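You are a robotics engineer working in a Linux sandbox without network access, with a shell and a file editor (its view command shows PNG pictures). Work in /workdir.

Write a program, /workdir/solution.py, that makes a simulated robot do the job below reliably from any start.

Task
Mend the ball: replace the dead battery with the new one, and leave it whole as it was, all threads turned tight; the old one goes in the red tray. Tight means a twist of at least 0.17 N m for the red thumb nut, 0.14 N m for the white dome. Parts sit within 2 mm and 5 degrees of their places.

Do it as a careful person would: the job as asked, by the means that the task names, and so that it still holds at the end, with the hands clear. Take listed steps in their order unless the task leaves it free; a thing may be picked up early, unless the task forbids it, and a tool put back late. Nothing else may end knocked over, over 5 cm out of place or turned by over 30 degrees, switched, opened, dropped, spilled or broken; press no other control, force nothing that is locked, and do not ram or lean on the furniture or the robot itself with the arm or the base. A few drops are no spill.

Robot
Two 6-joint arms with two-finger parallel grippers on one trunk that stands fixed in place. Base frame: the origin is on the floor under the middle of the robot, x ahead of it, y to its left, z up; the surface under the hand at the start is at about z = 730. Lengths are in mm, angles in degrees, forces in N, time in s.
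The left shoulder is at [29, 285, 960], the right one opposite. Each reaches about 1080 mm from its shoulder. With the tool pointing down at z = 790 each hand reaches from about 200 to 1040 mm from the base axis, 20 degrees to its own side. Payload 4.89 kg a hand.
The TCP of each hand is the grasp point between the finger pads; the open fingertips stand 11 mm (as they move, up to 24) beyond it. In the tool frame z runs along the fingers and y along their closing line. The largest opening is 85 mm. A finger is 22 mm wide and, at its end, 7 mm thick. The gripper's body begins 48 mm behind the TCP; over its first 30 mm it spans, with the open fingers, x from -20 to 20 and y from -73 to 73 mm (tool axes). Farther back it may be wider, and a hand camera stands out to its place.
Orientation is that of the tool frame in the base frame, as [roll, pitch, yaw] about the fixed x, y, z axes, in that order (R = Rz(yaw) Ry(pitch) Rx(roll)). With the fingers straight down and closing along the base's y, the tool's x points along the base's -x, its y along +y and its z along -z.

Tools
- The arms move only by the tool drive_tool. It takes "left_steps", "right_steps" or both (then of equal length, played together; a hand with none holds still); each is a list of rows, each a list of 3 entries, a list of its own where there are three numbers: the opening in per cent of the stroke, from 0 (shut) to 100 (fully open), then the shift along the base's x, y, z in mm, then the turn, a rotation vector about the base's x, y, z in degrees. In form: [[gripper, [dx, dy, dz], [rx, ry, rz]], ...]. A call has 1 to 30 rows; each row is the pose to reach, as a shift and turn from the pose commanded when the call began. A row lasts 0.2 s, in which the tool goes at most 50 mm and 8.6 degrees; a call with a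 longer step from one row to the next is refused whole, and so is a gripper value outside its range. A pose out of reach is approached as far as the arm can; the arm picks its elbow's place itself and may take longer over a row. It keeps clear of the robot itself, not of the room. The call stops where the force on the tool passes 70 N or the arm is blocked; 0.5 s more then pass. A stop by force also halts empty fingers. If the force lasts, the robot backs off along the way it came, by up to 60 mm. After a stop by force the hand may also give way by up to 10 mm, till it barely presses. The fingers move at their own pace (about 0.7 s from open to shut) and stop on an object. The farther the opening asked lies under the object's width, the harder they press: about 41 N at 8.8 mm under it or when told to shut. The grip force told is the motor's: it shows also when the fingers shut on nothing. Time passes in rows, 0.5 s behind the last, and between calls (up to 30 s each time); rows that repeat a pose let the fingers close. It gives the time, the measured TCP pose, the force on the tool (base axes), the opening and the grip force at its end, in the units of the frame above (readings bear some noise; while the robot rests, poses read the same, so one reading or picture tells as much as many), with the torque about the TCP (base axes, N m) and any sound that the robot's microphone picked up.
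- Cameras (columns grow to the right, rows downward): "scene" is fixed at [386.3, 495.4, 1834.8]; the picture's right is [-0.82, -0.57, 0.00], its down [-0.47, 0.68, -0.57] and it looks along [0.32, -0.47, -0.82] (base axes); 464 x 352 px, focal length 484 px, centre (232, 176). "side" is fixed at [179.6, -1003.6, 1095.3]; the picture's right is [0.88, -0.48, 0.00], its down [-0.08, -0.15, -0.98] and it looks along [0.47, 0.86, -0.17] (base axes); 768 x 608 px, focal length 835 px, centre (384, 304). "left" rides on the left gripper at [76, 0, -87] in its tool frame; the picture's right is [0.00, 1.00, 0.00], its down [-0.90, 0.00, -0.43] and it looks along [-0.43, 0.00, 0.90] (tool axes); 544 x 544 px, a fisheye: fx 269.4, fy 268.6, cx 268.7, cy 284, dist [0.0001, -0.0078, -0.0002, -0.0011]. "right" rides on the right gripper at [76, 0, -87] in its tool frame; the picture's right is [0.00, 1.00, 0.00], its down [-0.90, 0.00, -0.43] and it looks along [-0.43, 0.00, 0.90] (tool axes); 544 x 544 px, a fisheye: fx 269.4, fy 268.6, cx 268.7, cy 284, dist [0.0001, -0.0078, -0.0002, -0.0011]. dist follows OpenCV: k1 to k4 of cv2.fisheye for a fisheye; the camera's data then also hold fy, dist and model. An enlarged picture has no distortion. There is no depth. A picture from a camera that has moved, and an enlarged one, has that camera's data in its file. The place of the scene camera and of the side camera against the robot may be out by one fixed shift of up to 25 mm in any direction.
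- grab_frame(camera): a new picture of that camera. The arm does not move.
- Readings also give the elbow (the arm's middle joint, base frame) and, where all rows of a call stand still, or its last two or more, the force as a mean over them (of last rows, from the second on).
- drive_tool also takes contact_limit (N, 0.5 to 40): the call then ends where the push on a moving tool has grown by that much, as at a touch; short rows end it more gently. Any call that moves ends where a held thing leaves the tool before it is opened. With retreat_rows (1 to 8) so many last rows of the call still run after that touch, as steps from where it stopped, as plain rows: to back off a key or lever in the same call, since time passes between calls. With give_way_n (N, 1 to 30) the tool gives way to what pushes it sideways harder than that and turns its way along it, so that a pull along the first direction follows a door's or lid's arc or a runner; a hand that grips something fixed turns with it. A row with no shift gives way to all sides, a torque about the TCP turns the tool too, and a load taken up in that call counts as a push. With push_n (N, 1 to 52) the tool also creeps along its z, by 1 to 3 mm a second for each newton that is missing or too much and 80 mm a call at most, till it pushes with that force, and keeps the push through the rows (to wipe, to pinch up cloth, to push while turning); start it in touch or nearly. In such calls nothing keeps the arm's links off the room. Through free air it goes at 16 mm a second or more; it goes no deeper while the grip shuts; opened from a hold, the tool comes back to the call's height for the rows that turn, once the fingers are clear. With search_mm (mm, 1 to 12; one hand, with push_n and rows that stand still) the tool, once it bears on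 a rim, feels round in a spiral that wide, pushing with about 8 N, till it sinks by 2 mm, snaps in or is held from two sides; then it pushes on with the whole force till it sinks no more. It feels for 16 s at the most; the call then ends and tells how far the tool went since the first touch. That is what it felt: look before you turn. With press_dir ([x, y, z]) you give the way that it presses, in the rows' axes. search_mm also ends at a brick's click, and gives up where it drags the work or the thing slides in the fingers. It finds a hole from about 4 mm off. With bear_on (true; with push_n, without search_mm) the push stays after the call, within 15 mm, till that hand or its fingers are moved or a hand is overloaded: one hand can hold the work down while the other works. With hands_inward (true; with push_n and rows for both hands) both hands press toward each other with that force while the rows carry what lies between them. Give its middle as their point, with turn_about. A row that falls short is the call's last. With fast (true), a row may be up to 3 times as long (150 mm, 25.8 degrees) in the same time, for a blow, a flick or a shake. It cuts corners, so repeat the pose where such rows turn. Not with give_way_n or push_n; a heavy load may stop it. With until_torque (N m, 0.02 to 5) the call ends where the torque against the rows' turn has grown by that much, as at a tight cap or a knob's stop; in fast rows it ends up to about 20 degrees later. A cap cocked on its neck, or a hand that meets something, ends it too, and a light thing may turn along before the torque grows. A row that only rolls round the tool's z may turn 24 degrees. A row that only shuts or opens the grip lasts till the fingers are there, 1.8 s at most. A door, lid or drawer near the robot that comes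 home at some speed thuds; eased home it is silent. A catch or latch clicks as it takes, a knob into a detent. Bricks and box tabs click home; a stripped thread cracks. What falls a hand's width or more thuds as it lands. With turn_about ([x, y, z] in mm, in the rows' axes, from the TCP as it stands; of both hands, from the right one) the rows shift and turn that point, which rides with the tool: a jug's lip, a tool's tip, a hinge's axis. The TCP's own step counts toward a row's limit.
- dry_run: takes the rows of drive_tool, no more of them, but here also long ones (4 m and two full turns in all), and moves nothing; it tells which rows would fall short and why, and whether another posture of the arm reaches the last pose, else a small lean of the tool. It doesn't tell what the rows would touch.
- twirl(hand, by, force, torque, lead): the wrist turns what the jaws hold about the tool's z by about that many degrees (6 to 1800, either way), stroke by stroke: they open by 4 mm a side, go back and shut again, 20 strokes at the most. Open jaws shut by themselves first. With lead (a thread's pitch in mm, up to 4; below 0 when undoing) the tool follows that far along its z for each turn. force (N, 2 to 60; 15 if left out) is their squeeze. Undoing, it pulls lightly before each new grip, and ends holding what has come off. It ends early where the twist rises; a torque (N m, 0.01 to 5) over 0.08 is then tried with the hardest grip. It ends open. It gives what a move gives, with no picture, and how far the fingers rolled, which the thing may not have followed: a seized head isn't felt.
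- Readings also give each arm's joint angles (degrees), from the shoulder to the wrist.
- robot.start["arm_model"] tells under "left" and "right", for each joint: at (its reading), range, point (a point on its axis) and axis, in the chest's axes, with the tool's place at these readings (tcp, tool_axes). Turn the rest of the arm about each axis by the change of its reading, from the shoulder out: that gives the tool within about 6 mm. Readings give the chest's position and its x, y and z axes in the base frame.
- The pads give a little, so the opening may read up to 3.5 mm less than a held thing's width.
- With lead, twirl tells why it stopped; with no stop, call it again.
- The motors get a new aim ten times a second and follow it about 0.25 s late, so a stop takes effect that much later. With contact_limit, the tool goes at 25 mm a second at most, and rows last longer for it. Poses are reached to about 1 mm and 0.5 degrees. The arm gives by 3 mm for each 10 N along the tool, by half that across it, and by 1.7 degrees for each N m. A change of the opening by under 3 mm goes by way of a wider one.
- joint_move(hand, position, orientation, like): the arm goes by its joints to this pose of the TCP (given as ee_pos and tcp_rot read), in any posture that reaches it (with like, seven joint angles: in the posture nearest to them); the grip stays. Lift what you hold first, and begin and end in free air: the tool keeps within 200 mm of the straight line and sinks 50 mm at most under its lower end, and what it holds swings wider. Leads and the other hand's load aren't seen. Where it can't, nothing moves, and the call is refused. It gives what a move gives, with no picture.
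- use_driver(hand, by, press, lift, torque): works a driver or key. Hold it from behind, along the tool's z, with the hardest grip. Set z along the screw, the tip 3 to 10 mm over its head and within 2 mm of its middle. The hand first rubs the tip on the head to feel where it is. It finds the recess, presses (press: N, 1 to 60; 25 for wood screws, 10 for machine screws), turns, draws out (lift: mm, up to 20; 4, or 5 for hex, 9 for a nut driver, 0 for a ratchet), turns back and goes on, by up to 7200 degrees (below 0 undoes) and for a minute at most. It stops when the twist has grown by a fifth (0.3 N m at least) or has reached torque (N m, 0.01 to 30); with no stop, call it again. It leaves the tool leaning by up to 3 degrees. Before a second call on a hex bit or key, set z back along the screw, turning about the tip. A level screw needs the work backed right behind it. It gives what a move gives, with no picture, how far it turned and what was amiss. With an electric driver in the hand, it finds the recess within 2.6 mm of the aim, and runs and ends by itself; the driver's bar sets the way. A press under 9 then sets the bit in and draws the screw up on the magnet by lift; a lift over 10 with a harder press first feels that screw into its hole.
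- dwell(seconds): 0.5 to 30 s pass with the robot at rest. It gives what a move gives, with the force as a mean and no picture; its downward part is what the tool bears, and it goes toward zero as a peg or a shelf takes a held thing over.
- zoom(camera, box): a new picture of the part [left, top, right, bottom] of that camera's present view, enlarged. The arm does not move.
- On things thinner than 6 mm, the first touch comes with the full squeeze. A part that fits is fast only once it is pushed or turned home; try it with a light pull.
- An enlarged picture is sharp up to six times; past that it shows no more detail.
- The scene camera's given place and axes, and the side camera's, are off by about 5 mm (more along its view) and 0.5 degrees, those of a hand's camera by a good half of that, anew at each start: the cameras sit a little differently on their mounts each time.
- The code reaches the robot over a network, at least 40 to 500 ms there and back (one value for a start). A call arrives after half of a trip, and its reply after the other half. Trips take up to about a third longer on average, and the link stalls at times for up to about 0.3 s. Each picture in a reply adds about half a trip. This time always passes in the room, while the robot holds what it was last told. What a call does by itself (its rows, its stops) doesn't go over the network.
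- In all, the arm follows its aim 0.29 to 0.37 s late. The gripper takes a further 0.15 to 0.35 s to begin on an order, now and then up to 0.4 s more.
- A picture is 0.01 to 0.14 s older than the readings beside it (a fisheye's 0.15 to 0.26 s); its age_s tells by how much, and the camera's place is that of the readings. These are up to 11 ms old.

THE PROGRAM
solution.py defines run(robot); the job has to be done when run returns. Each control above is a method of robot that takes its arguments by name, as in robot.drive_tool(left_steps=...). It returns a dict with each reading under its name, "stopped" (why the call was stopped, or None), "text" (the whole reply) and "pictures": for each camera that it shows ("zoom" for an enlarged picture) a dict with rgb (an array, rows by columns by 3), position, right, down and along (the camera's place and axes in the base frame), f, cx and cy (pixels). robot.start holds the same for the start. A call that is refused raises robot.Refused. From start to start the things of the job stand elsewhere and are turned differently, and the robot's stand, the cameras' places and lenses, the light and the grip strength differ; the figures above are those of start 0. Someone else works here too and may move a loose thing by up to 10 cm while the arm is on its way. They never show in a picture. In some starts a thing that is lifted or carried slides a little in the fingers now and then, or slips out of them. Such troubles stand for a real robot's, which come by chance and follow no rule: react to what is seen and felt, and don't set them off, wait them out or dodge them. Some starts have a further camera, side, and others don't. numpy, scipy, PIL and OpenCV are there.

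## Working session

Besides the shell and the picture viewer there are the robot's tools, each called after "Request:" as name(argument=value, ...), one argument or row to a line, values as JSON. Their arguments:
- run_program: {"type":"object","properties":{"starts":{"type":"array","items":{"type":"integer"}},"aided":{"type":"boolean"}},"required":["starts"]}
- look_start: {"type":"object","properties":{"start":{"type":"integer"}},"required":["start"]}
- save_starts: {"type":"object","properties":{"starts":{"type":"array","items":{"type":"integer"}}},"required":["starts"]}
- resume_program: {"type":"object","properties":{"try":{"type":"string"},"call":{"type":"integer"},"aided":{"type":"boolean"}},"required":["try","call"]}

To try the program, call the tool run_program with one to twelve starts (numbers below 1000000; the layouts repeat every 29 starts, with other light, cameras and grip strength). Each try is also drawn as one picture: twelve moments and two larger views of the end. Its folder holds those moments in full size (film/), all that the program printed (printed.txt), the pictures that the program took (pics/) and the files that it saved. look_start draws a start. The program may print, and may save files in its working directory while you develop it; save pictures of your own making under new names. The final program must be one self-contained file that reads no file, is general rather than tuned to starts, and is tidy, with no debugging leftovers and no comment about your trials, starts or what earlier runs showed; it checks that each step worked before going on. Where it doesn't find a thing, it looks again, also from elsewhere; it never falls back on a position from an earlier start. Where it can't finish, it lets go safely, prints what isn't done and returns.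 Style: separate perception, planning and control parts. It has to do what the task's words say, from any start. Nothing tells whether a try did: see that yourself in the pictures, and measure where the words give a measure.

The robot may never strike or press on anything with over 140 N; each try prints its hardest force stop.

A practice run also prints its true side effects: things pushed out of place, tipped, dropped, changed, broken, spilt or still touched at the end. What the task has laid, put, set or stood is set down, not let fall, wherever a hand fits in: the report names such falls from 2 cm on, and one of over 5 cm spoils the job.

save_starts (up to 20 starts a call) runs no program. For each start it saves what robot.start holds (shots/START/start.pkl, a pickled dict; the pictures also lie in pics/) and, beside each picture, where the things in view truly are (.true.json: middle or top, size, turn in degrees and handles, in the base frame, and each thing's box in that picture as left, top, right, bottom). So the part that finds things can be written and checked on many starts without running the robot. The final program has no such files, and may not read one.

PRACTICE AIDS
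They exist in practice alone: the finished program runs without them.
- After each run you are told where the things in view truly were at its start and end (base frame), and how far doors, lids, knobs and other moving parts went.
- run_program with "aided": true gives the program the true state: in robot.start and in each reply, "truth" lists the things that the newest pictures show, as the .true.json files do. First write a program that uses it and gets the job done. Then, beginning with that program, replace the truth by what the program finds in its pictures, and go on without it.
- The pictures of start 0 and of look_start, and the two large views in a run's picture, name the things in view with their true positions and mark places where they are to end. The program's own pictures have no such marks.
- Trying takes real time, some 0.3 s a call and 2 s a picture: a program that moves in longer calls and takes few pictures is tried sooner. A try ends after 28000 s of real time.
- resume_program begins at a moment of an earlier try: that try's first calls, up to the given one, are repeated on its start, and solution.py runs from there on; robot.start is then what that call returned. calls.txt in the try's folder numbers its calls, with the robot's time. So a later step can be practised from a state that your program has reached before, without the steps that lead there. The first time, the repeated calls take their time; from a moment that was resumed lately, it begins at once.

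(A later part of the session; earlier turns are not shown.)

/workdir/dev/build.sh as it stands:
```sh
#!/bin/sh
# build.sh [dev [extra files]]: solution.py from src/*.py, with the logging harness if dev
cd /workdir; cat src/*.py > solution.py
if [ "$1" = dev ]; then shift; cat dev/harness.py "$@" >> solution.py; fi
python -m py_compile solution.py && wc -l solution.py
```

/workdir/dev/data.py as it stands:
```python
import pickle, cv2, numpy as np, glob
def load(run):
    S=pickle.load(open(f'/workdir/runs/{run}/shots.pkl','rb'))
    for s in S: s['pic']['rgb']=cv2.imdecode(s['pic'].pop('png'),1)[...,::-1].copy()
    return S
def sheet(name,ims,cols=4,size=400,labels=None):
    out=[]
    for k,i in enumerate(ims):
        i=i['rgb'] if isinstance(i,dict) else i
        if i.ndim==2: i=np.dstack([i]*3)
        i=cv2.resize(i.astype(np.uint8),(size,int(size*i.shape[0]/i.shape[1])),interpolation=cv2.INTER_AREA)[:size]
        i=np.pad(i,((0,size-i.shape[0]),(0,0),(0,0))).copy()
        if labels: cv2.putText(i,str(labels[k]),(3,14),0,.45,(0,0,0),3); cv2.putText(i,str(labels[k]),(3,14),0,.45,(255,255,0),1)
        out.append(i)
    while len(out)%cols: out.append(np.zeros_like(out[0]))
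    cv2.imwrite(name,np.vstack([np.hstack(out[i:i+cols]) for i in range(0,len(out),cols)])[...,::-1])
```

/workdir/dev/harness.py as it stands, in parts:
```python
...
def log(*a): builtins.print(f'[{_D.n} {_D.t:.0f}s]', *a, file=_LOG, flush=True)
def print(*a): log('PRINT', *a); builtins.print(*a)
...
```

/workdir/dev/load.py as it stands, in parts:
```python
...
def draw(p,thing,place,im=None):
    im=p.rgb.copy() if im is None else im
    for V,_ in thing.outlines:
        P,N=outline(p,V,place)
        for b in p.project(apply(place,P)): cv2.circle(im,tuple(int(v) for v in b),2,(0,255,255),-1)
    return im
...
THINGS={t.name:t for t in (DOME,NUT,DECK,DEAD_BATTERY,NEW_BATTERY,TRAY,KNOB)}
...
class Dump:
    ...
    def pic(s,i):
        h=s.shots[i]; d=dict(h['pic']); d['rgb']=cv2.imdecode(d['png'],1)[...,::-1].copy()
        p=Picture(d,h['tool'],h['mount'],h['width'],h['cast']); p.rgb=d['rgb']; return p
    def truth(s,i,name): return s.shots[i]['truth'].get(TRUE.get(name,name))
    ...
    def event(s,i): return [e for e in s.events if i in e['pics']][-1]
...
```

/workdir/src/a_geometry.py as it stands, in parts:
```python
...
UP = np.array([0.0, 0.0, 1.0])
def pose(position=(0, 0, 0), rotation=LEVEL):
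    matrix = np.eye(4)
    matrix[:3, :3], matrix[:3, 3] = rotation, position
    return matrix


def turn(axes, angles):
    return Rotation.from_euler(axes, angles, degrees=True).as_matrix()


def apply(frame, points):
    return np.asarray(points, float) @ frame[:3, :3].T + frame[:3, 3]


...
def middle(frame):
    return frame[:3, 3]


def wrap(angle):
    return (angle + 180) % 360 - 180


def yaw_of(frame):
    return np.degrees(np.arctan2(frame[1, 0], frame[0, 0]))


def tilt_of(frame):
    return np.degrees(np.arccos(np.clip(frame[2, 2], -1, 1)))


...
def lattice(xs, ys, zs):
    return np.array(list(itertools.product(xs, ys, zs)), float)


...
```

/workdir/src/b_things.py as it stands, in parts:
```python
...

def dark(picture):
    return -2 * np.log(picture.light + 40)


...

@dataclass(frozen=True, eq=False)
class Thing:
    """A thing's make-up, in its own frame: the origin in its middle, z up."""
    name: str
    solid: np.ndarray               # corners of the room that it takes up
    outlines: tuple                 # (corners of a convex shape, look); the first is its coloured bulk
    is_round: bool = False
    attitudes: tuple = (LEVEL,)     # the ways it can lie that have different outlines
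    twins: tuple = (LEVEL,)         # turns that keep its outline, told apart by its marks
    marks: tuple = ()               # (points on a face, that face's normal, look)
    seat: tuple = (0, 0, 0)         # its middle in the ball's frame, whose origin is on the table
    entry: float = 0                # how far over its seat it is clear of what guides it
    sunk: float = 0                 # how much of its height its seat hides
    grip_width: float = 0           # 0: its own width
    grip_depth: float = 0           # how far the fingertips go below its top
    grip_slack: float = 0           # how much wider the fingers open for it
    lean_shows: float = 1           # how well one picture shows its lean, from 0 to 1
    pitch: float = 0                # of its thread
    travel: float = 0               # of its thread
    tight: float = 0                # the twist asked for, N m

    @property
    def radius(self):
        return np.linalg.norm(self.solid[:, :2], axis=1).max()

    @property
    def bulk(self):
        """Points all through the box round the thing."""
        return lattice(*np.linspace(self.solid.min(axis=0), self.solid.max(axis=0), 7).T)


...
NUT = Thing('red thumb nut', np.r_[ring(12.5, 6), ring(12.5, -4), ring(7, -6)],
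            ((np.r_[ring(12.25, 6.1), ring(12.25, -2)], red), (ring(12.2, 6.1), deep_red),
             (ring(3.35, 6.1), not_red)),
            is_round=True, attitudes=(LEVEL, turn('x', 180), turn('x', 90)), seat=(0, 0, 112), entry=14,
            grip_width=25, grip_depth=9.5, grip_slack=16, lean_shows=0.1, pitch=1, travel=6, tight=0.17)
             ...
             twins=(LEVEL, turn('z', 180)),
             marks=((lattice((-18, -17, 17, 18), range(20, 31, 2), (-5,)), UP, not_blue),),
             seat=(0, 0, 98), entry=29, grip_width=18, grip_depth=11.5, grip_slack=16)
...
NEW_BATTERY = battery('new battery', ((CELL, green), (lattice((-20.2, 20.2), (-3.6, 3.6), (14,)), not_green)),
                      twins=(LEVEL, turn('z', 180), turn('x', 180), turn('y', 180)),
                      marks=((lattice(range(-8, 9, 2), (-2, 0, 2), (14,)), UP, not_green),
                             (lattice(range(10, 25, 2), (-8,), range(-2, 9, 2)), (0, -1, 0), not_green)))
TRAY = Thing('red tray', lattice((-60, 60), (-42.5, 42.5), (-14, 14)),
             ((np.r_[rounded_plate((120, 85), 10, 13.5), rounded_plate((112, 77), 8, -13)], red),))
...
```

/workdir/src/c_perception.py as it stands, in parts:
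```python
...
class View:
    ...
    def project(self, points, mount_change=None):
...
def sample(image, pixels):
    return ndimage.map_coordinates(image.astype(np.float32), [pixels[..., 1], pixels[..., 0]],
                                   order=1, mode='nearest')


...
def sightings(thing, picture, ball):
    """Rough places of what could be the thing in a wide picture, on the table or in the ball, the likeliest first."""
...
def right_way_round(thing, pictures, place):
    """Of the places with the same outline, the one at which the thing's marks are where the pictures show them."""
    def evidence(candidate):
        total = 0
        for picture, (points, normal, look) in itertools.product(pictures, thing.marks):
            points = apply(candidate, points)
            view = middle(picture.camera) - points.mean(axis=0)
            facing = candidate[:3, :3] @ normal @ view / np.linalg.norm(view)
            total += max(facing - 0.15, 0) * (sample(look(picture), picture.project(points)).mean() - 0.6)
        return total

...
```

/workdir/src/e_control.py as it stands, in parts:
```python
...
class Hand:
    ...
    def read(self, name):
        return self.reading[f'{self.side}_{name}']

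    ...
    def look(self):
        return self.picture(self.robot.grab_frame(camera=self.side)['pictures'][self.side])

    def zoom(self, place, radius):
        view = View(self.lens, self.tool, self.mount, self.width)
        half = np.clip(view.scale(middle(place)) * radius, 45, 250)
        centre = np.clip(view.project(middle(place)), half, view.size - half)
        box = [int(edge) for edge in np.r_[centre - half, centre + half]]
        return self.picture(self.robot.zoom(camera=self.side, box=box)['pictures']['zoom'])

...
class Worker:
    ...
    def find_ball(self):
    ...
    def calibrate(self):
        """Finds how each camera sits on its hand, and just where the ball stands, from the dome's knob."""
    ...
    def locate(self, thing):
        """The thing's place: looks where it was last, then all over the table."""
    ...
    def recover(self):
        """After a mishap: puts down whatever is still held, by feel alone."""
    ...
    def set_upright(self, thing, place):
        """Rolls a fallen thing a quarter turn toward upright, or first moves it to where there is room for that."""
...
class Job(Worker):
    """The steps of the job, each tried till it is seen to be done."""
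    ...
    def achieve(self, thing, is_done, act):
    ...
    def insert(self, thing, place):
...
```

View /tmp/v/a.png

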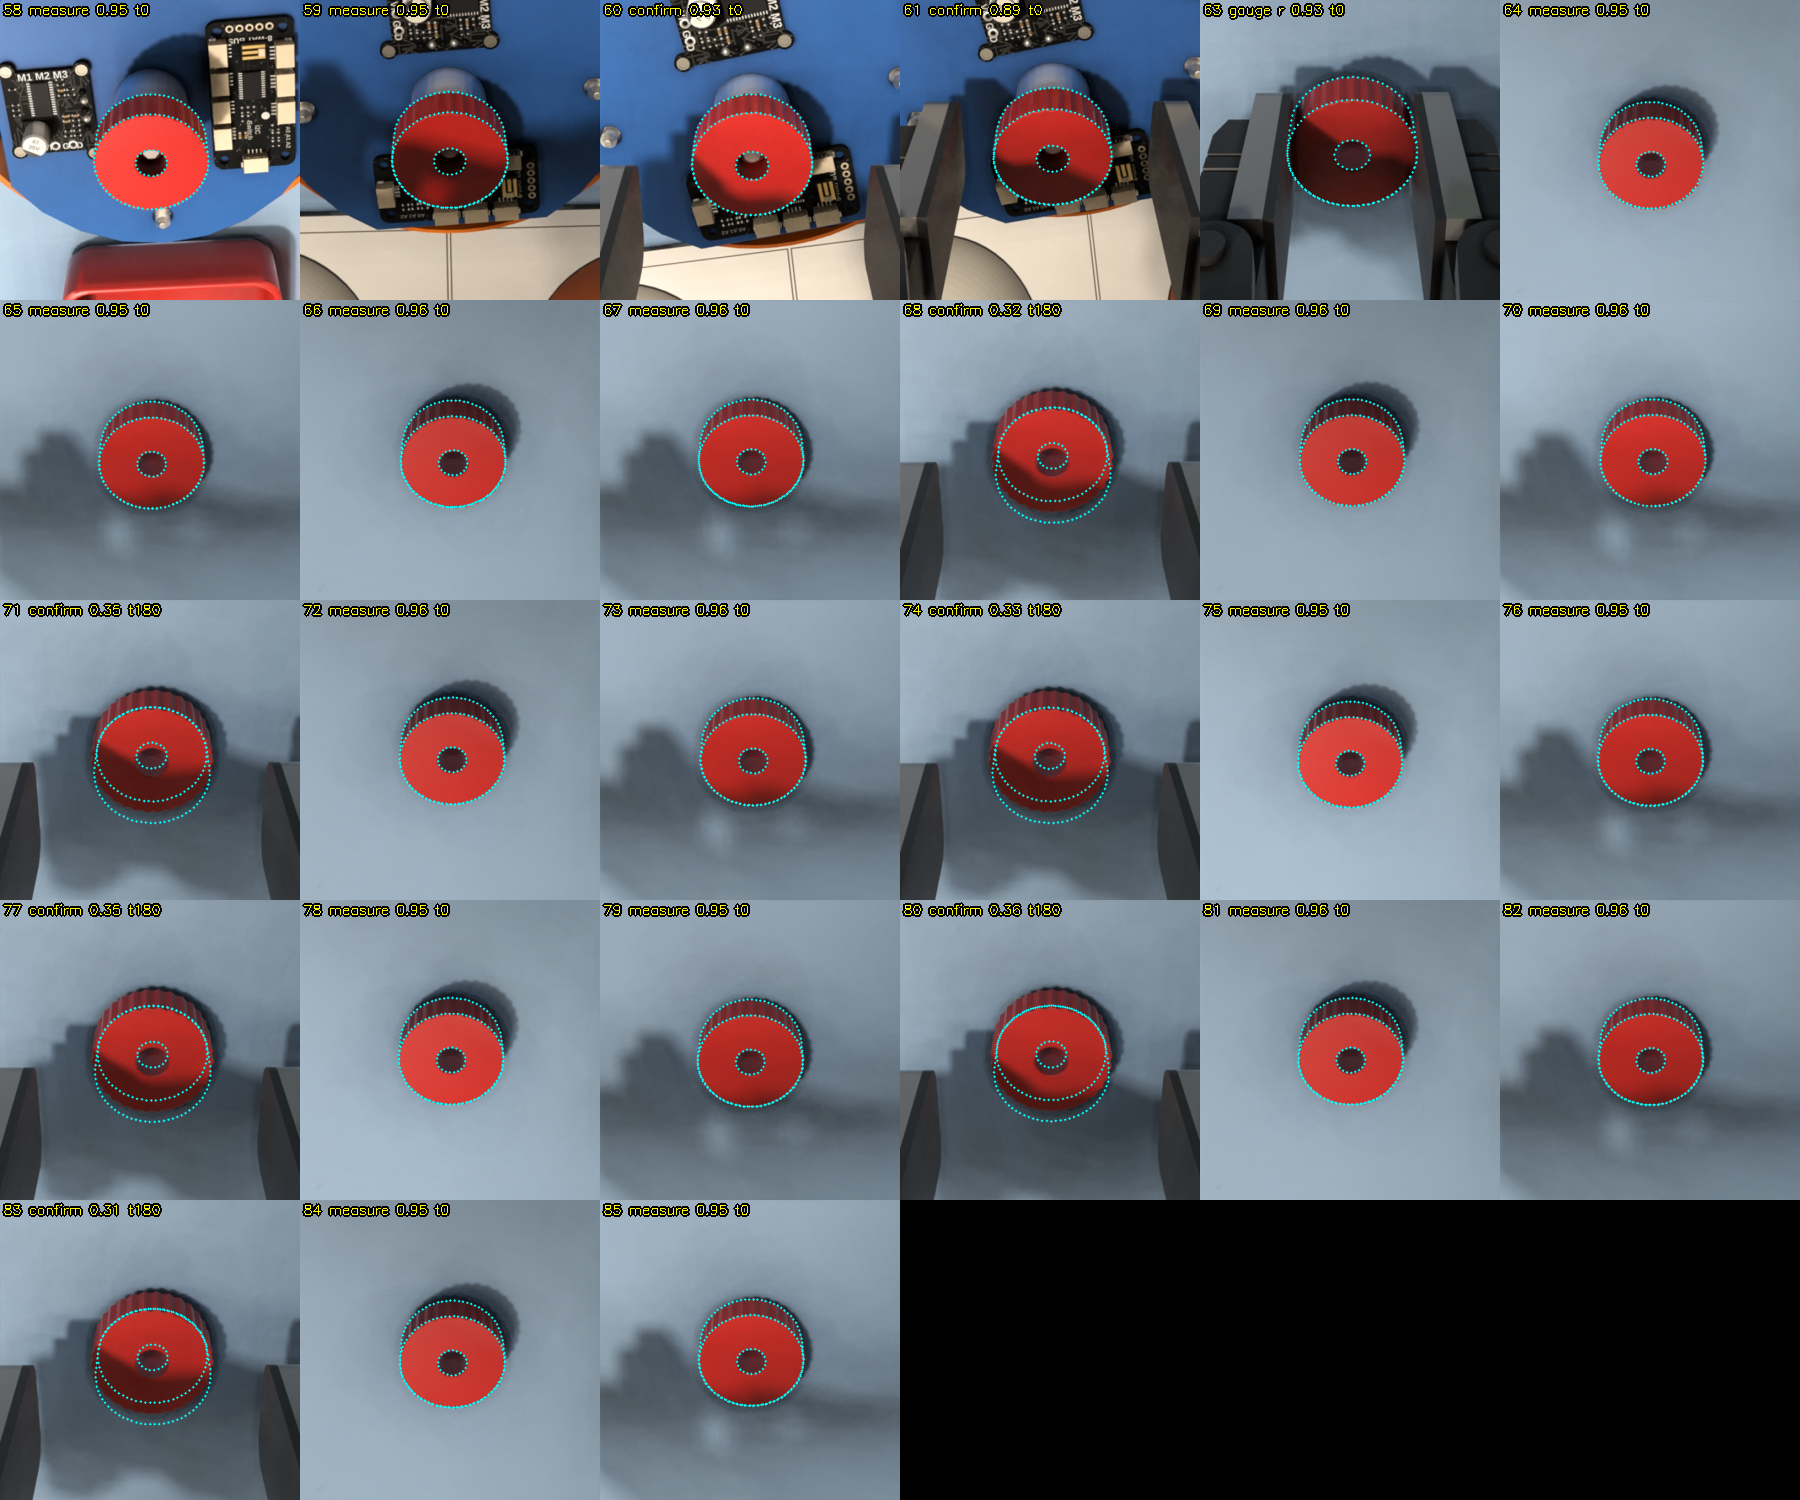

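```bash
cd /workdir; cat > /tmp/v/s2.py <<'E'
import sys; sys.path.insert(0,'/workdir/dev')
from load import *
D=Dump('016_start1')
idx=[24,25,28,29,30,31,32,33,44,45,46,47,48,49,40,41]
sheet('/tmp/v/a.png',[D.pic(i).rgb for i in idx],4,440,[f"{i} {D.truth(i,'new battery')['tilt']} {D.truth(i,'new battery')['yaw']}" for i in idx])
for i in (25,29,33,45,49): print(D.truth(i,'new battery')); print(D.event(i)['place'])
E
python /tmp/v/s2.py
```

```text
{'name': 'new battery', 'centre': [622.0, 136.0, 744.0], 'size': [63.0, 16.0, 28.0], 'yaw': -14.0, 'tilt': 0, 'foot_top_z': [730.0, 758.0]}
[[  0.97   0.24  -0.   621.6 ]
 [ -0.24   0.97  -0.   136.29]
 [ -0.     0.     1.   744.47]
 [  0.     0.     0.     1.  ]]
{'name': 'new battery', 'centre': [622.0, 138.0, 738.0], 'size': [63.0, 16.0, 28.0], 'yaw': -14.0, 'tilt': 90, 'foot_top_z': [730.0, 746.0]}
[[ -0.97   0.     0.24 622.26]
 [  0.24  -0.     0.97 137.83]
 [  0.     1.     0.   738.68]
 [  0.     0.     0.     1.  ]]
{'name': 'new battery', 'centre': [621.0, 137.0, 744.0], 'size': [63.0, 16.0, 28.0], 'yaw': -14.0, 'tilt': 0, 'foot_top_z': [730.0, 758.0]}
[[  0.97   0.24  -0.   621.46]
 [ -0.24   0.97  -0.   137.13]
 [  0.     0.     1.   744.08]
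 [  0.     0.     0.     1.  ]]
{'name': 'new battery', 'centre': [621.0, 137.0, 738.0], 'size': [63.0, 16.0, 28.0], 'yaw': -14.0, 'tilt': 90, 'foot_top_z': [730.0, 746.0]}
[[ -0.97   0.     0.24 621.27]
 [  0.24  -0.     0.97 137.49]
 [  0.     1.     0.   738.63]
 [  0.     0.     0.     1.  ]]
{'name': 'new battery', 'centre': [622.0, 139.0, 744.0], 'size': [63.0, 16.0, 28.0], 'yaw': -14.0, 'tilt': 180, 'foot_top_z': [730.0, 758.0]}
[[  0.97   0.24  -0.   621.79]
 [ -0.24   0.97  -0.   138.84]
 [  0.     0.     1.   744.04]
 [  0.     0.     0.     1.  ]]
```

View /tmp/v/a.png

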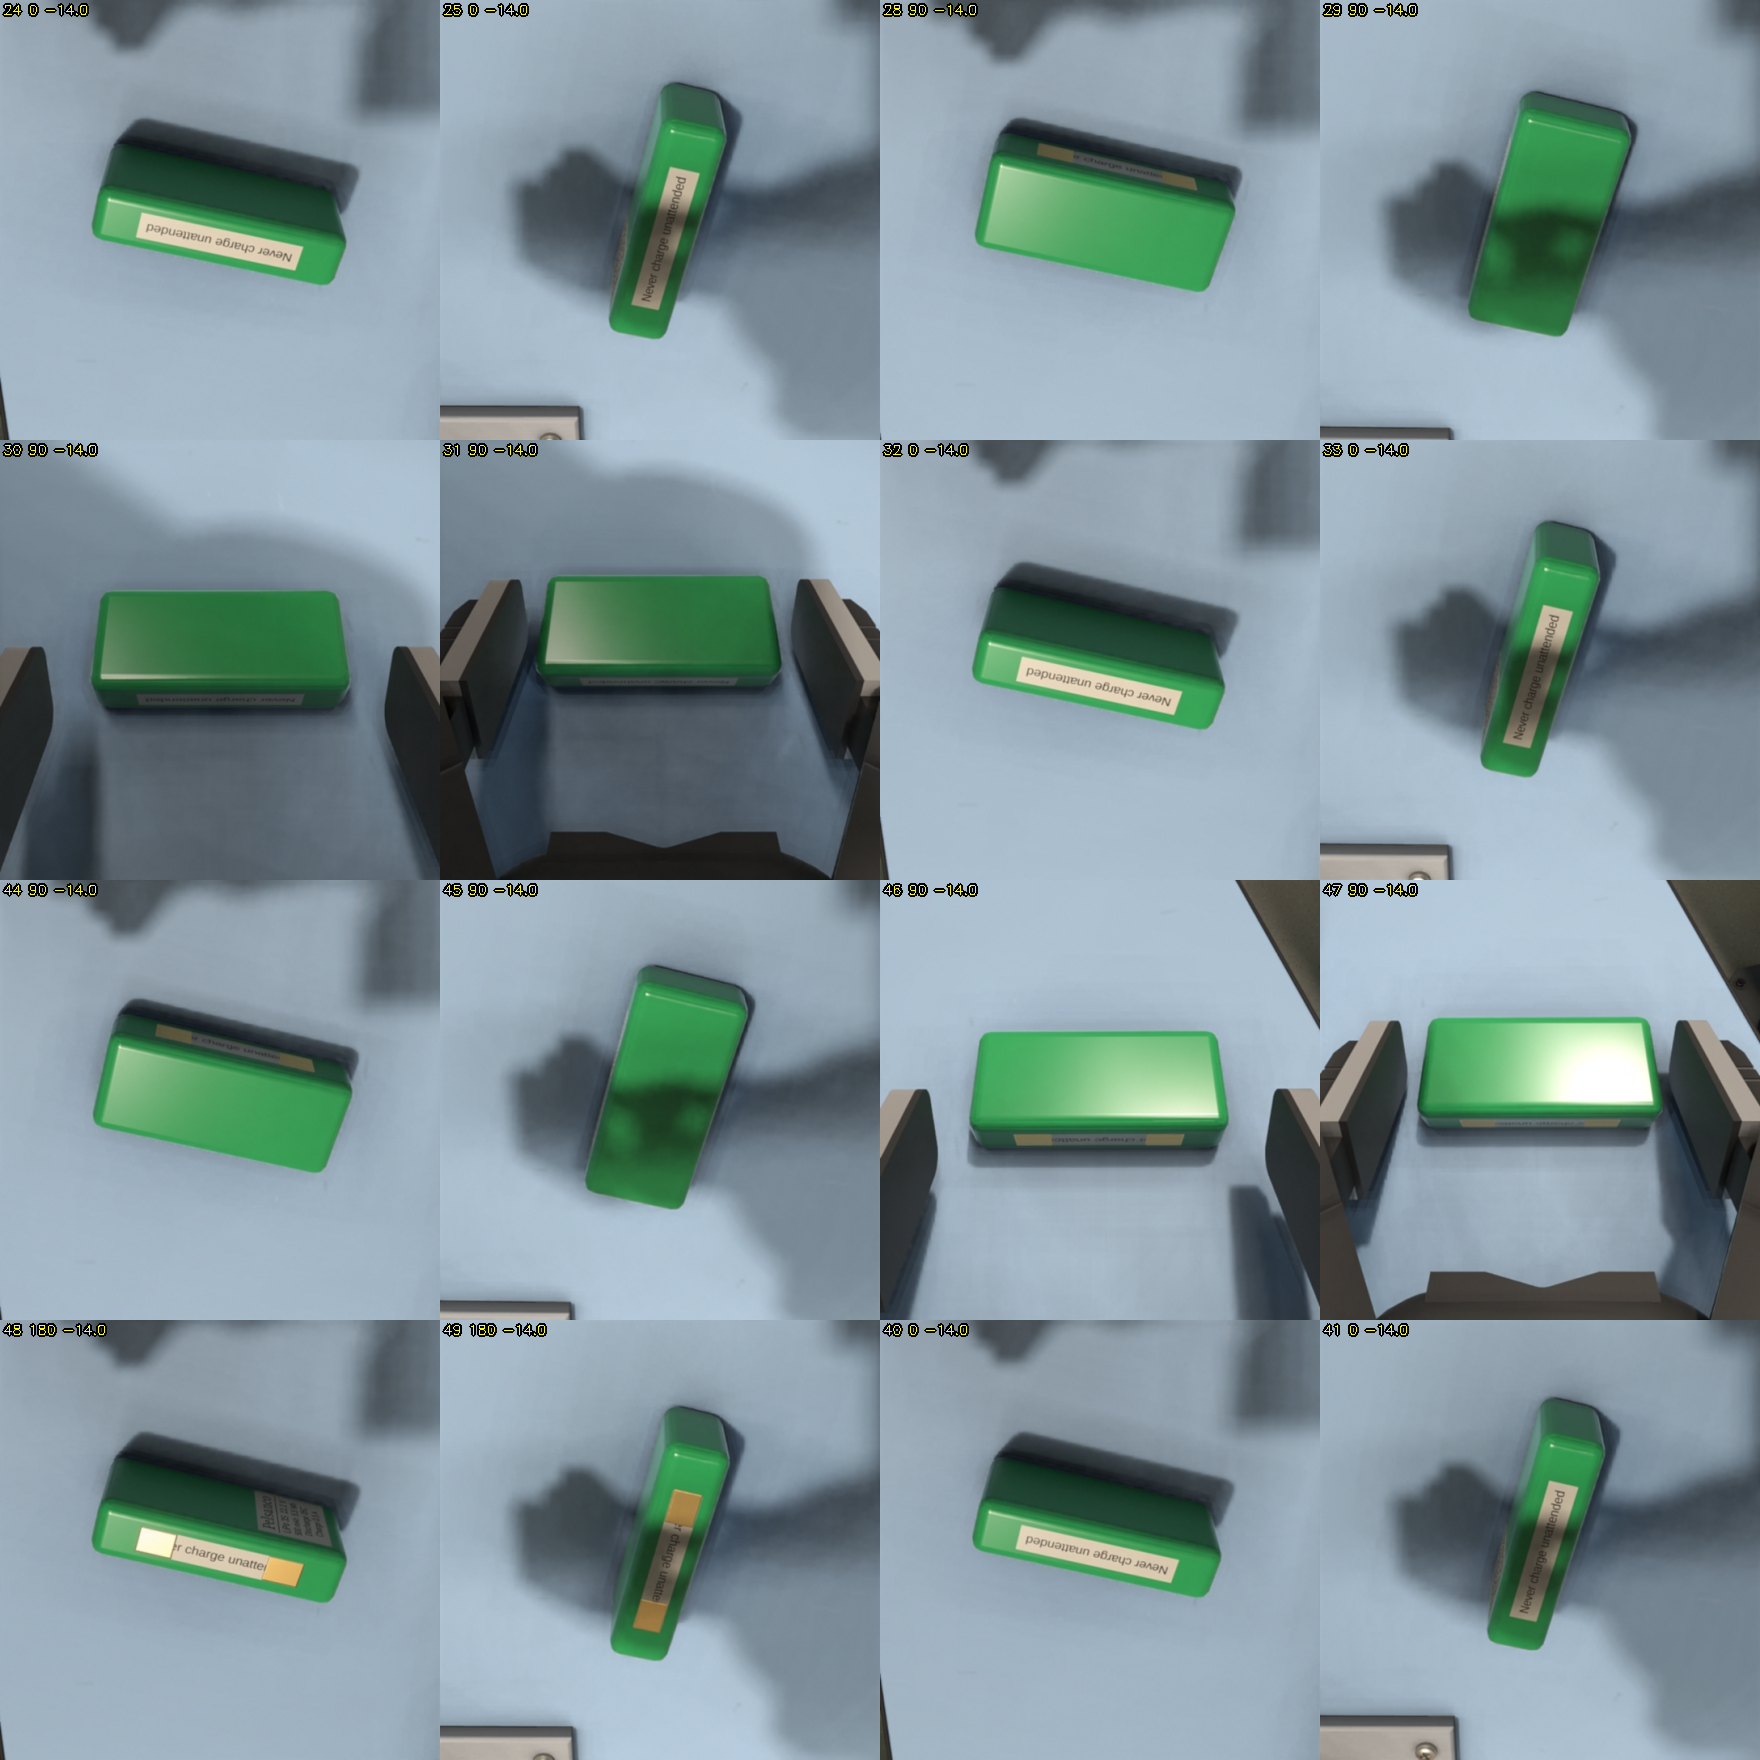

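```bash
cd /workdir; python - <<'E'
p='src/b_things.py'; s=open(p).read()
a=s.index("                      marks=((lattice(range(-8, 9, 2)"); b=s.index("TRAY = Thing")
s=s[:a]+'''                      marks=(Mark(lattice((-18, -16, -14, 14, 16, 18), (-2, 0, 2), (-14,)),
                                  lattice(range(-8, 9, 2), (-2, 0, 2), (-14,)), -UP, gold),
                             Mark(lattice(range(10, 25, 2), (-8,), range(-2, 9, 2)),
                                  lattice(range(-10, 5, 2), (-8,), range(-2, 9, 2)), (0, -1, 0), paper)))
'''+s[b:]
s=s.replace("marks=((lattice((-18, -17, 17, 18), range(20, 31, 2), (-5,)), UP, not_blue),),","marks=(Mark(lattice((-18, -17, 17, 18), range(20, 31, 2), (-5,)),\n                         lattice((-18, -17, 17, 18), range(-30, -19, 2), (-6.6,)), UP, not_blue),),")
s=s.replace("    marks: tuple = ()               # (points on a face, that face's normal, look)\n","    marks: tuple = ()\n")
s=s.replace('''@dataclass(frozen''','''Mark = namedtuple('Mark', 'points plain_points normal look')      # a patch on a face, and a patch without it


@dataclass(frozen''')
s=s.replace('''def dark(picture):''','''def gold(picture):
    return 2 * (picture.red - picture.blue)


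def paper(picture):
    return 2 * picture.red


def dark(picture):''')
open(p,'w').write(s)
p='src/c_perception.py'; s=open(p).read()
a=s.index("        for picture, (points, normal, look) in itertools"); b=s.index("        return total")
s=s[:a]+'''        for picture, mark in itertools.product(pictures, thing.marks):
            points, plain_points = apply(candidate, mark.points), apply(candidate, mark.plain_points)
            view = middle(picture.camera) - points.mean(axis=0)
            facing = candidate[:3, :3] @ mark.normal @ view / np.linalg.norm(view)
            marked, plain = (sample(mark.look(picture), picture.project(patch)).mean()
                             for patch in (points, plain_points))
            total += max(facing - 0.1, 0) * (min(marked - plain, 1) - 0.35)
'''+s[b:]
open(p,'w').write(s)
E
cat > dev/marks.py <<'E'
import sys; sys.path.insert(0,'/workdir/dev')
from load import *
for run in sorted(glob.glob('/workdir/runs/'+sys.argv[1]+'*')):
    D=Dump(run.split('/')[-1])
    for e in D.events:
        th=THINGS[e['thing']]
        if e['kind']!='measure' or not th.marks or e['q']<.55 or sys.argv[2] not in th.name: continue
        P=[D.pic(i) for i in e['pics']]; pl=right_way_round(th,P,e['place']); t=D.truth(e['pics'][0],th.name); out=[]
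        for tw in th.twins:
            c=pl@pose(rotation=tw); o=''
            for mark in th.marks:
                for p in P:
                    pts=apply(c,mark.points); v=middle(p.camera)-pts.mean(0); f=c[:3,:3]@mark.normal@v/np.linalg.norm(v)
                    d=sample(mark.look(p),p.project(pts)).mean()-sample(mark.look(p),p.project(apply(c,mark.plain_points))).mean()
                    if f>.1: o+=f' {mark.look.__name__[0]}{f:.2f}:{d:.2f}'
            out.append(o)
        print(D.run,e['pics'],t and f"dyaw {wrap(yaw_of(pl)-t['yaw']):.0f} tilt {tilt_of(pl):.0f}/{t['tilt']}",' |'.join(out))
E
python dev/marks.py 01[56] new;python dev/marks.py 01[56] deck
cat > dev/x_flip.py <<'E'

# experiment: lay the nut over, and set it up again
def _mend(self):
    pictures = self.find_ball()
    for thing, picture in itertools.product((TRAY, NEW_BATTERY), pictures):
        for rough in filter(self.scene.is_near, sightings(thing, picture, self.scene.ball)):
            self.scene.places.setdefault(thing, rough)
    self.calibrate()
    self.confirm = lambda h, t, p: h.zoom(p, 30)
    self.gauge = lambda h: h.zoom(h.load_place, 30)
    for k in range(2): self.achieve(*self.to_do[k][1:])
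    thing = NUT
    for k in range(7):
        self.attempt = k
        try:
            place = self.locate(thing)
            if k < 3: place = place @ pose(rotation=turn('x', 180))
            if tilt_of(place) < 45: log('tilt small'); continue
            self.set_upright(thing, place)
        except Mishap as m:
            log('mishap', m); self.recover()
Job.mend = _mend
E
dev/build.sh dev dev/x_flip.py
```

```text
015_start0 [20, 21] dyaw 0 tilt 0/0  p0.40:1.44 | | g0.89:0.02 g0.85:-0.01 | g0.89:0.02 g0.85:-0.01 p0.39:-0.34
015_start0 [58, 59] dyaw 0 tilt 0/0  | p0.46:0.03 | g0.85:-0.00 g0.85:0.00 p0.46:-0.03 | g0.85:-0.00 g0.85:0.00
015_start0 [63, 64] dyaw -0 tilt 1/0  p0.24:1.26 p0.41:1.17 | | g0.82:0.00 g0.82:-0.00 | g0.82:0.00 g0.82:-0.00 p0.26:0.02 p0.38:0.09
016_start1 [18, 19] dyaw 0 tilt 0/0  | p0.35:0.07 p0.26:0.02 | g0.84:-0.00 g0.86:0.01 p0.36:-0.09 p0.24:-0.04 | g0.84:-0.00 g0.86:0.01
016_start1 [24, 25] dyaw 0 tilt 0/0  | p0.46:-0.03 | g0.85:0.00 g0.85:-0.01 p0.44:0.03 | g0.85:0.00 g0.85:-0.01
016_start1 [28, 29] dyaw 0 tilt 90/90  g0.41:0.83 | g0.41:0.83 p0.87:0.64 p0.90:-0.52 | p0.86:-0.46 p0.82:-0.10 |
016_start1 [32, 33] dyaw 0 tilt 0/0  | p0.47:-0.03 | g0.84:0.00 g0.85:-0.00 p0.45:0.01 | g0.84:0.00 g0.85:-0.00
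016_start1 [36, 37] dyaw -0 tilt 90/90  g0.43:0.85 | g0.43:0.85 p0.86:0.62 p0.90:-0.46 | p0.85:-0.45 p0.82:-0.15 |
016_start1 [40, 41] dyaw -0 tilt 0/0  | p0.47:-0.03 | g0.84:-0.01 g0.85:-0.00 p0.44:0.02 | g0.84:-0.01 g0.85:-0.00
016_start1 [44, 45] dyaw -0 tilt 90/90  g0.42:0.83 | g0.42:0.83 p0.86:0.63 p0.90:-0.47 | p0.86:-0.45 p0.82:-0.13 |
016_start1 [48, 49] dyaw -0 tilt 180/180  g0.85:0.49 g0.84:1.17 p0.44:1.49 | g0.85:0.49 g0.84:1.17 p0.10:0.18 | | p0.46:-0.32
015_start0 [40, 41] dyaw 0 tilt 0/0  n0.80:1.00 n0.78:1.00 | n0.87:-1.00 n0.89:-1.00
015_start0 [46, 47] dyaw -1 tilt 0/0  n0.86:1.00 n0.83:1.00 | n0.89:-1.00 n0.92:-1.00
015_start0 [65, 66] dyaw -0 tilt 0/0  n0.86:1.00 n0.83:1.00 | n0.89:-1.00 n0.92:-1.00
015_start0 [71, 72] dyaw 0 tilt 0/0  n0.85:1.00 n0.82:1.00 | n0.88:-1.00 n0.92:-1.00
015_start0 [76, 77] dyaw 0 tilt 0/0  n0.81:1.00 n0.78:1.00 | n0.87:-1.00 n0.89:-1.00
1428 solution.py
```

Request:
run_program(
  starts=[1],
  aided=true,
)

```text
start 1: the program ran to its end; ended at 613 s after 156 calls; force stops 0; side effects: none; picture: runs/017_start1/film.png
truly, at the start (base frame, mm): new battery middle [696.0, 229.0, 744.0], turned 46.0 degrees; white dome middle [771.0, 40.0, 836.0], turned -90.0 degrees; ball scrap top [771.0, -140.0, 734.0], turned -90.0 degrees; yellow plug middle [646.0, 409.0, 736.0], turned 90.0 degrees; grey plug middle [691.0, 424.0, 736.0], turned -90.0 degrees; blue plug middle [601.0, 419.0, 736.0], turned 90.0 degrees; green plug middle [736.0, 413.0, 736.0], turned 90.0 degrees; blue blade fuse middle [560.0, -368.0, 749.0], turned 0.0 degrees; grey terminal plug middle [612.0, -368.0, 748.0], turned -90.0 degrees; plug-in relay middle [668.0, -368.0, 752.0], turned 0.0 degrees; red tray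 middle [771.0, -140.0, 744.0], turned -90.0 degrees; green terminal plug middle [558.0, -422.0, 748.0], turned -90.0 degrees; round buzzer middle [614.0, -422.0, 749.0], turned -90.0 degrees; kitting plate middle [641.0, -395.0, 738.0], turned -90.0 degrees; ball robot middle [771.0, 40.0, 790.0], turned -90.0 degrees; red blade fuse middle [668.0, -422.0, 749.0], turned 0.0 degrees
truly, at the end (base frame, mm): new battery middle [696.0, 229.0, 744.0], turned 46.0 degrees; electronics deck middle [771.0, 40.0, 828.0], turned -88.0 degrees; red thumb nut middle [634.0, 137.0, 736.0], turned 115.0 degrees; white dome middle [794.0, 332.0, 767.0], turned -77.0 degrees; dead battery middle [743.0, 39.0, 805.0], turned -88.0 degrees; ball scrap top [771.0, -140.0, 734.0], turned -90.0 degrees; green terminal plug middle [558.0, -422.0, 748.0], turned -90.0 degrees; blue blade fuse middle [560.0, -368.0, 749.0], turned 0.0 degrees; round buzzer middle [614.0, -422.0, 749.0], turned -90.0 degrees; grey terminal plug middle [612.0, -368.0, 748.0], turned -90.0 degrees; blue plug middle [601.0, 419.0, 736.0], turned 90.0 degrees; red blade fuse middle [668.0, -422.0, 749.0], turned 0.0 degrees; plug-in relay middle [668.0, -368.0, 752.0], turned 0.0 degrees; yellow plug middle [646.0, 409.0, 736.0], turned 90.0 degrees; kitting plate middle [641.0, -395.0, 738.0], turned -90.0 degrees; grey plug middle [691.0, 424.0, 736.0], turned -90.0 degrees
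Not done: take off the white dome, take off the red thumb nut, take off the deck, put the dead battery in the tray, fit the new battery, fit the deck, fit the red thumb nut, fit the white dome, see that the dead battery lies in the tray.
```

```bash
cd /workdir; grep -v 'confirm.*q 0.[6-9]\|confirm.*q 1' runs/017_start1/log.txt | cut -c1-200 | tail -n +14; cat > /tmp/v/s2.py <<'E'
import sys; sys.path.insert(0,'/workdir/dev')
from load import *
D=Dump('017_start1')
idx=list(range(32,len(D.shots)))[:30]
def ov(i):
    es=[e for e in D.events if i in e['pics']]
    return draw(D.pic(i),NUT,es[-1]['place']) if es else D.pic(i).rgb
sheet('/tmp/v/a.png',[ov(i) for i in idx],6,300,[f"{i} {D.shots[i]['tag'][:7]} {D.truth(i,'red thumb nut')['tilt']}" for i in idx])
E
python /tmp/v/s2.py
```

```text
[72 278s]   twirl -870.0
[73 341s]   twirl -720.0
[74 402s]   STOP twirl it has come off its thread and is still held
[74 402s]   twirl -720.0
[80 418s]   lowered -1.9 [794.7 186.9 733.9] err [ 0.7 -0.1 -2.1] yaw 0.0 tilt 0.0/0 F [0.2, 0.0, 1.1] stance [793.9 188.  754.   -0.    0.   -2.5]
[86 432s]     measure red thumb nut [32, 33] q 0.96 rough off [ 1.5 -0.6 -2.1] [793.2 187.5 736. ] err [ 0.2  0.5 -0. ] yaw 0.0 tilt 0.0/0
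[90 443s]     measure red thumb nut [34, 35] q 0.96 rough off [-0.2 -0.   0.4] [793.3 187.6 735.6] err [ 0.3  0.6 -0.4] yaw 0.0 tilt 0.0/0
[90 443s] set_upright red thumb nut attempt 0
[97 458s]   picked left 24.2 [793.4 187.7 769.8  -0.   -0.   -4.7]
[102 470s]   lowered -0.3 [638.  136.  735.5] err [-0.   0.  -0.5] yaw 0.0 tilt 179.9/1 F [1.1, 0.0, -0.2] stance [638.  136.  755.6   0.    0.  -44.2]
[108 483s]     measure red thumb nut [40, 41] q 0.94 rough off [-0.  -0.4 -0.4] [638.  136.5 735.9] err [ 0.   0.5 -0.1] yaw 0.0 tilt 0.0/0
[108 483s] set_upright red thumb nut attempt 1
[116 503s]   picked left 24.0 [636.1 151.4 767.   -0.1  60.   96.3]
[126 531s]     measure red thumb nut [44, 45] q 0.69 rough off [ 3.7 -0.1  1.2] [634.7 135.9 742.2] err [-0.3 -0.1  0.2] yaw 0.0 tilt 90.0/90
[126 531s] set_upright red thumb nut attempt 2
[133 549s]   picked left 24.7 [632.8 152.9 771.2   0.  -30.1 -83.6]
[142 573s]     measure red thumb nut [48, 49] q 0.84 rough off [-0.2 -0.5  4.1] [634.4 136.9 732.4] err [ 0.4 -0.1 -3.6] yaw 0.0 tilt 0.3/180
[142 573s] tilt small
[146 583s]     measure red thumb nut [50, 51] q 0.85 rough off [ 0.3 -0.2  0.1] [634.1 137.1 732.3] err [ 0.1  0.1 -3.7] yaw 0.0 tilt 0.3/180
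[146 583s] tilt small
[150 594s]     measure red thumb nut [52, 53] q 0.85 rough off [-0.1 -0.   0.1] [634.3 137.1 732.2] err [ 0.3  0.1 -3.8] yaw 0.0 tilt 0.3/180
[150 594s] tilt small
[154 604s]     measure red thumb nut [54, 55] q 0.85 rough off [-0.   0.1 -0.2] [634.3 137.1 732.4] err [ 0.3  0.1 -3.6] yaw 0.0 tilt 0.3/180
[154 604s] tilt small
[156 613s] PRINT Not done: take off the white dome, take off the red thumb nut, take off the deck, put the dead battery in the tray, fit the new battery, fit the deck, fit the red thumb nut, fit the w
[156 613s] cpu 14 pictures 56
```

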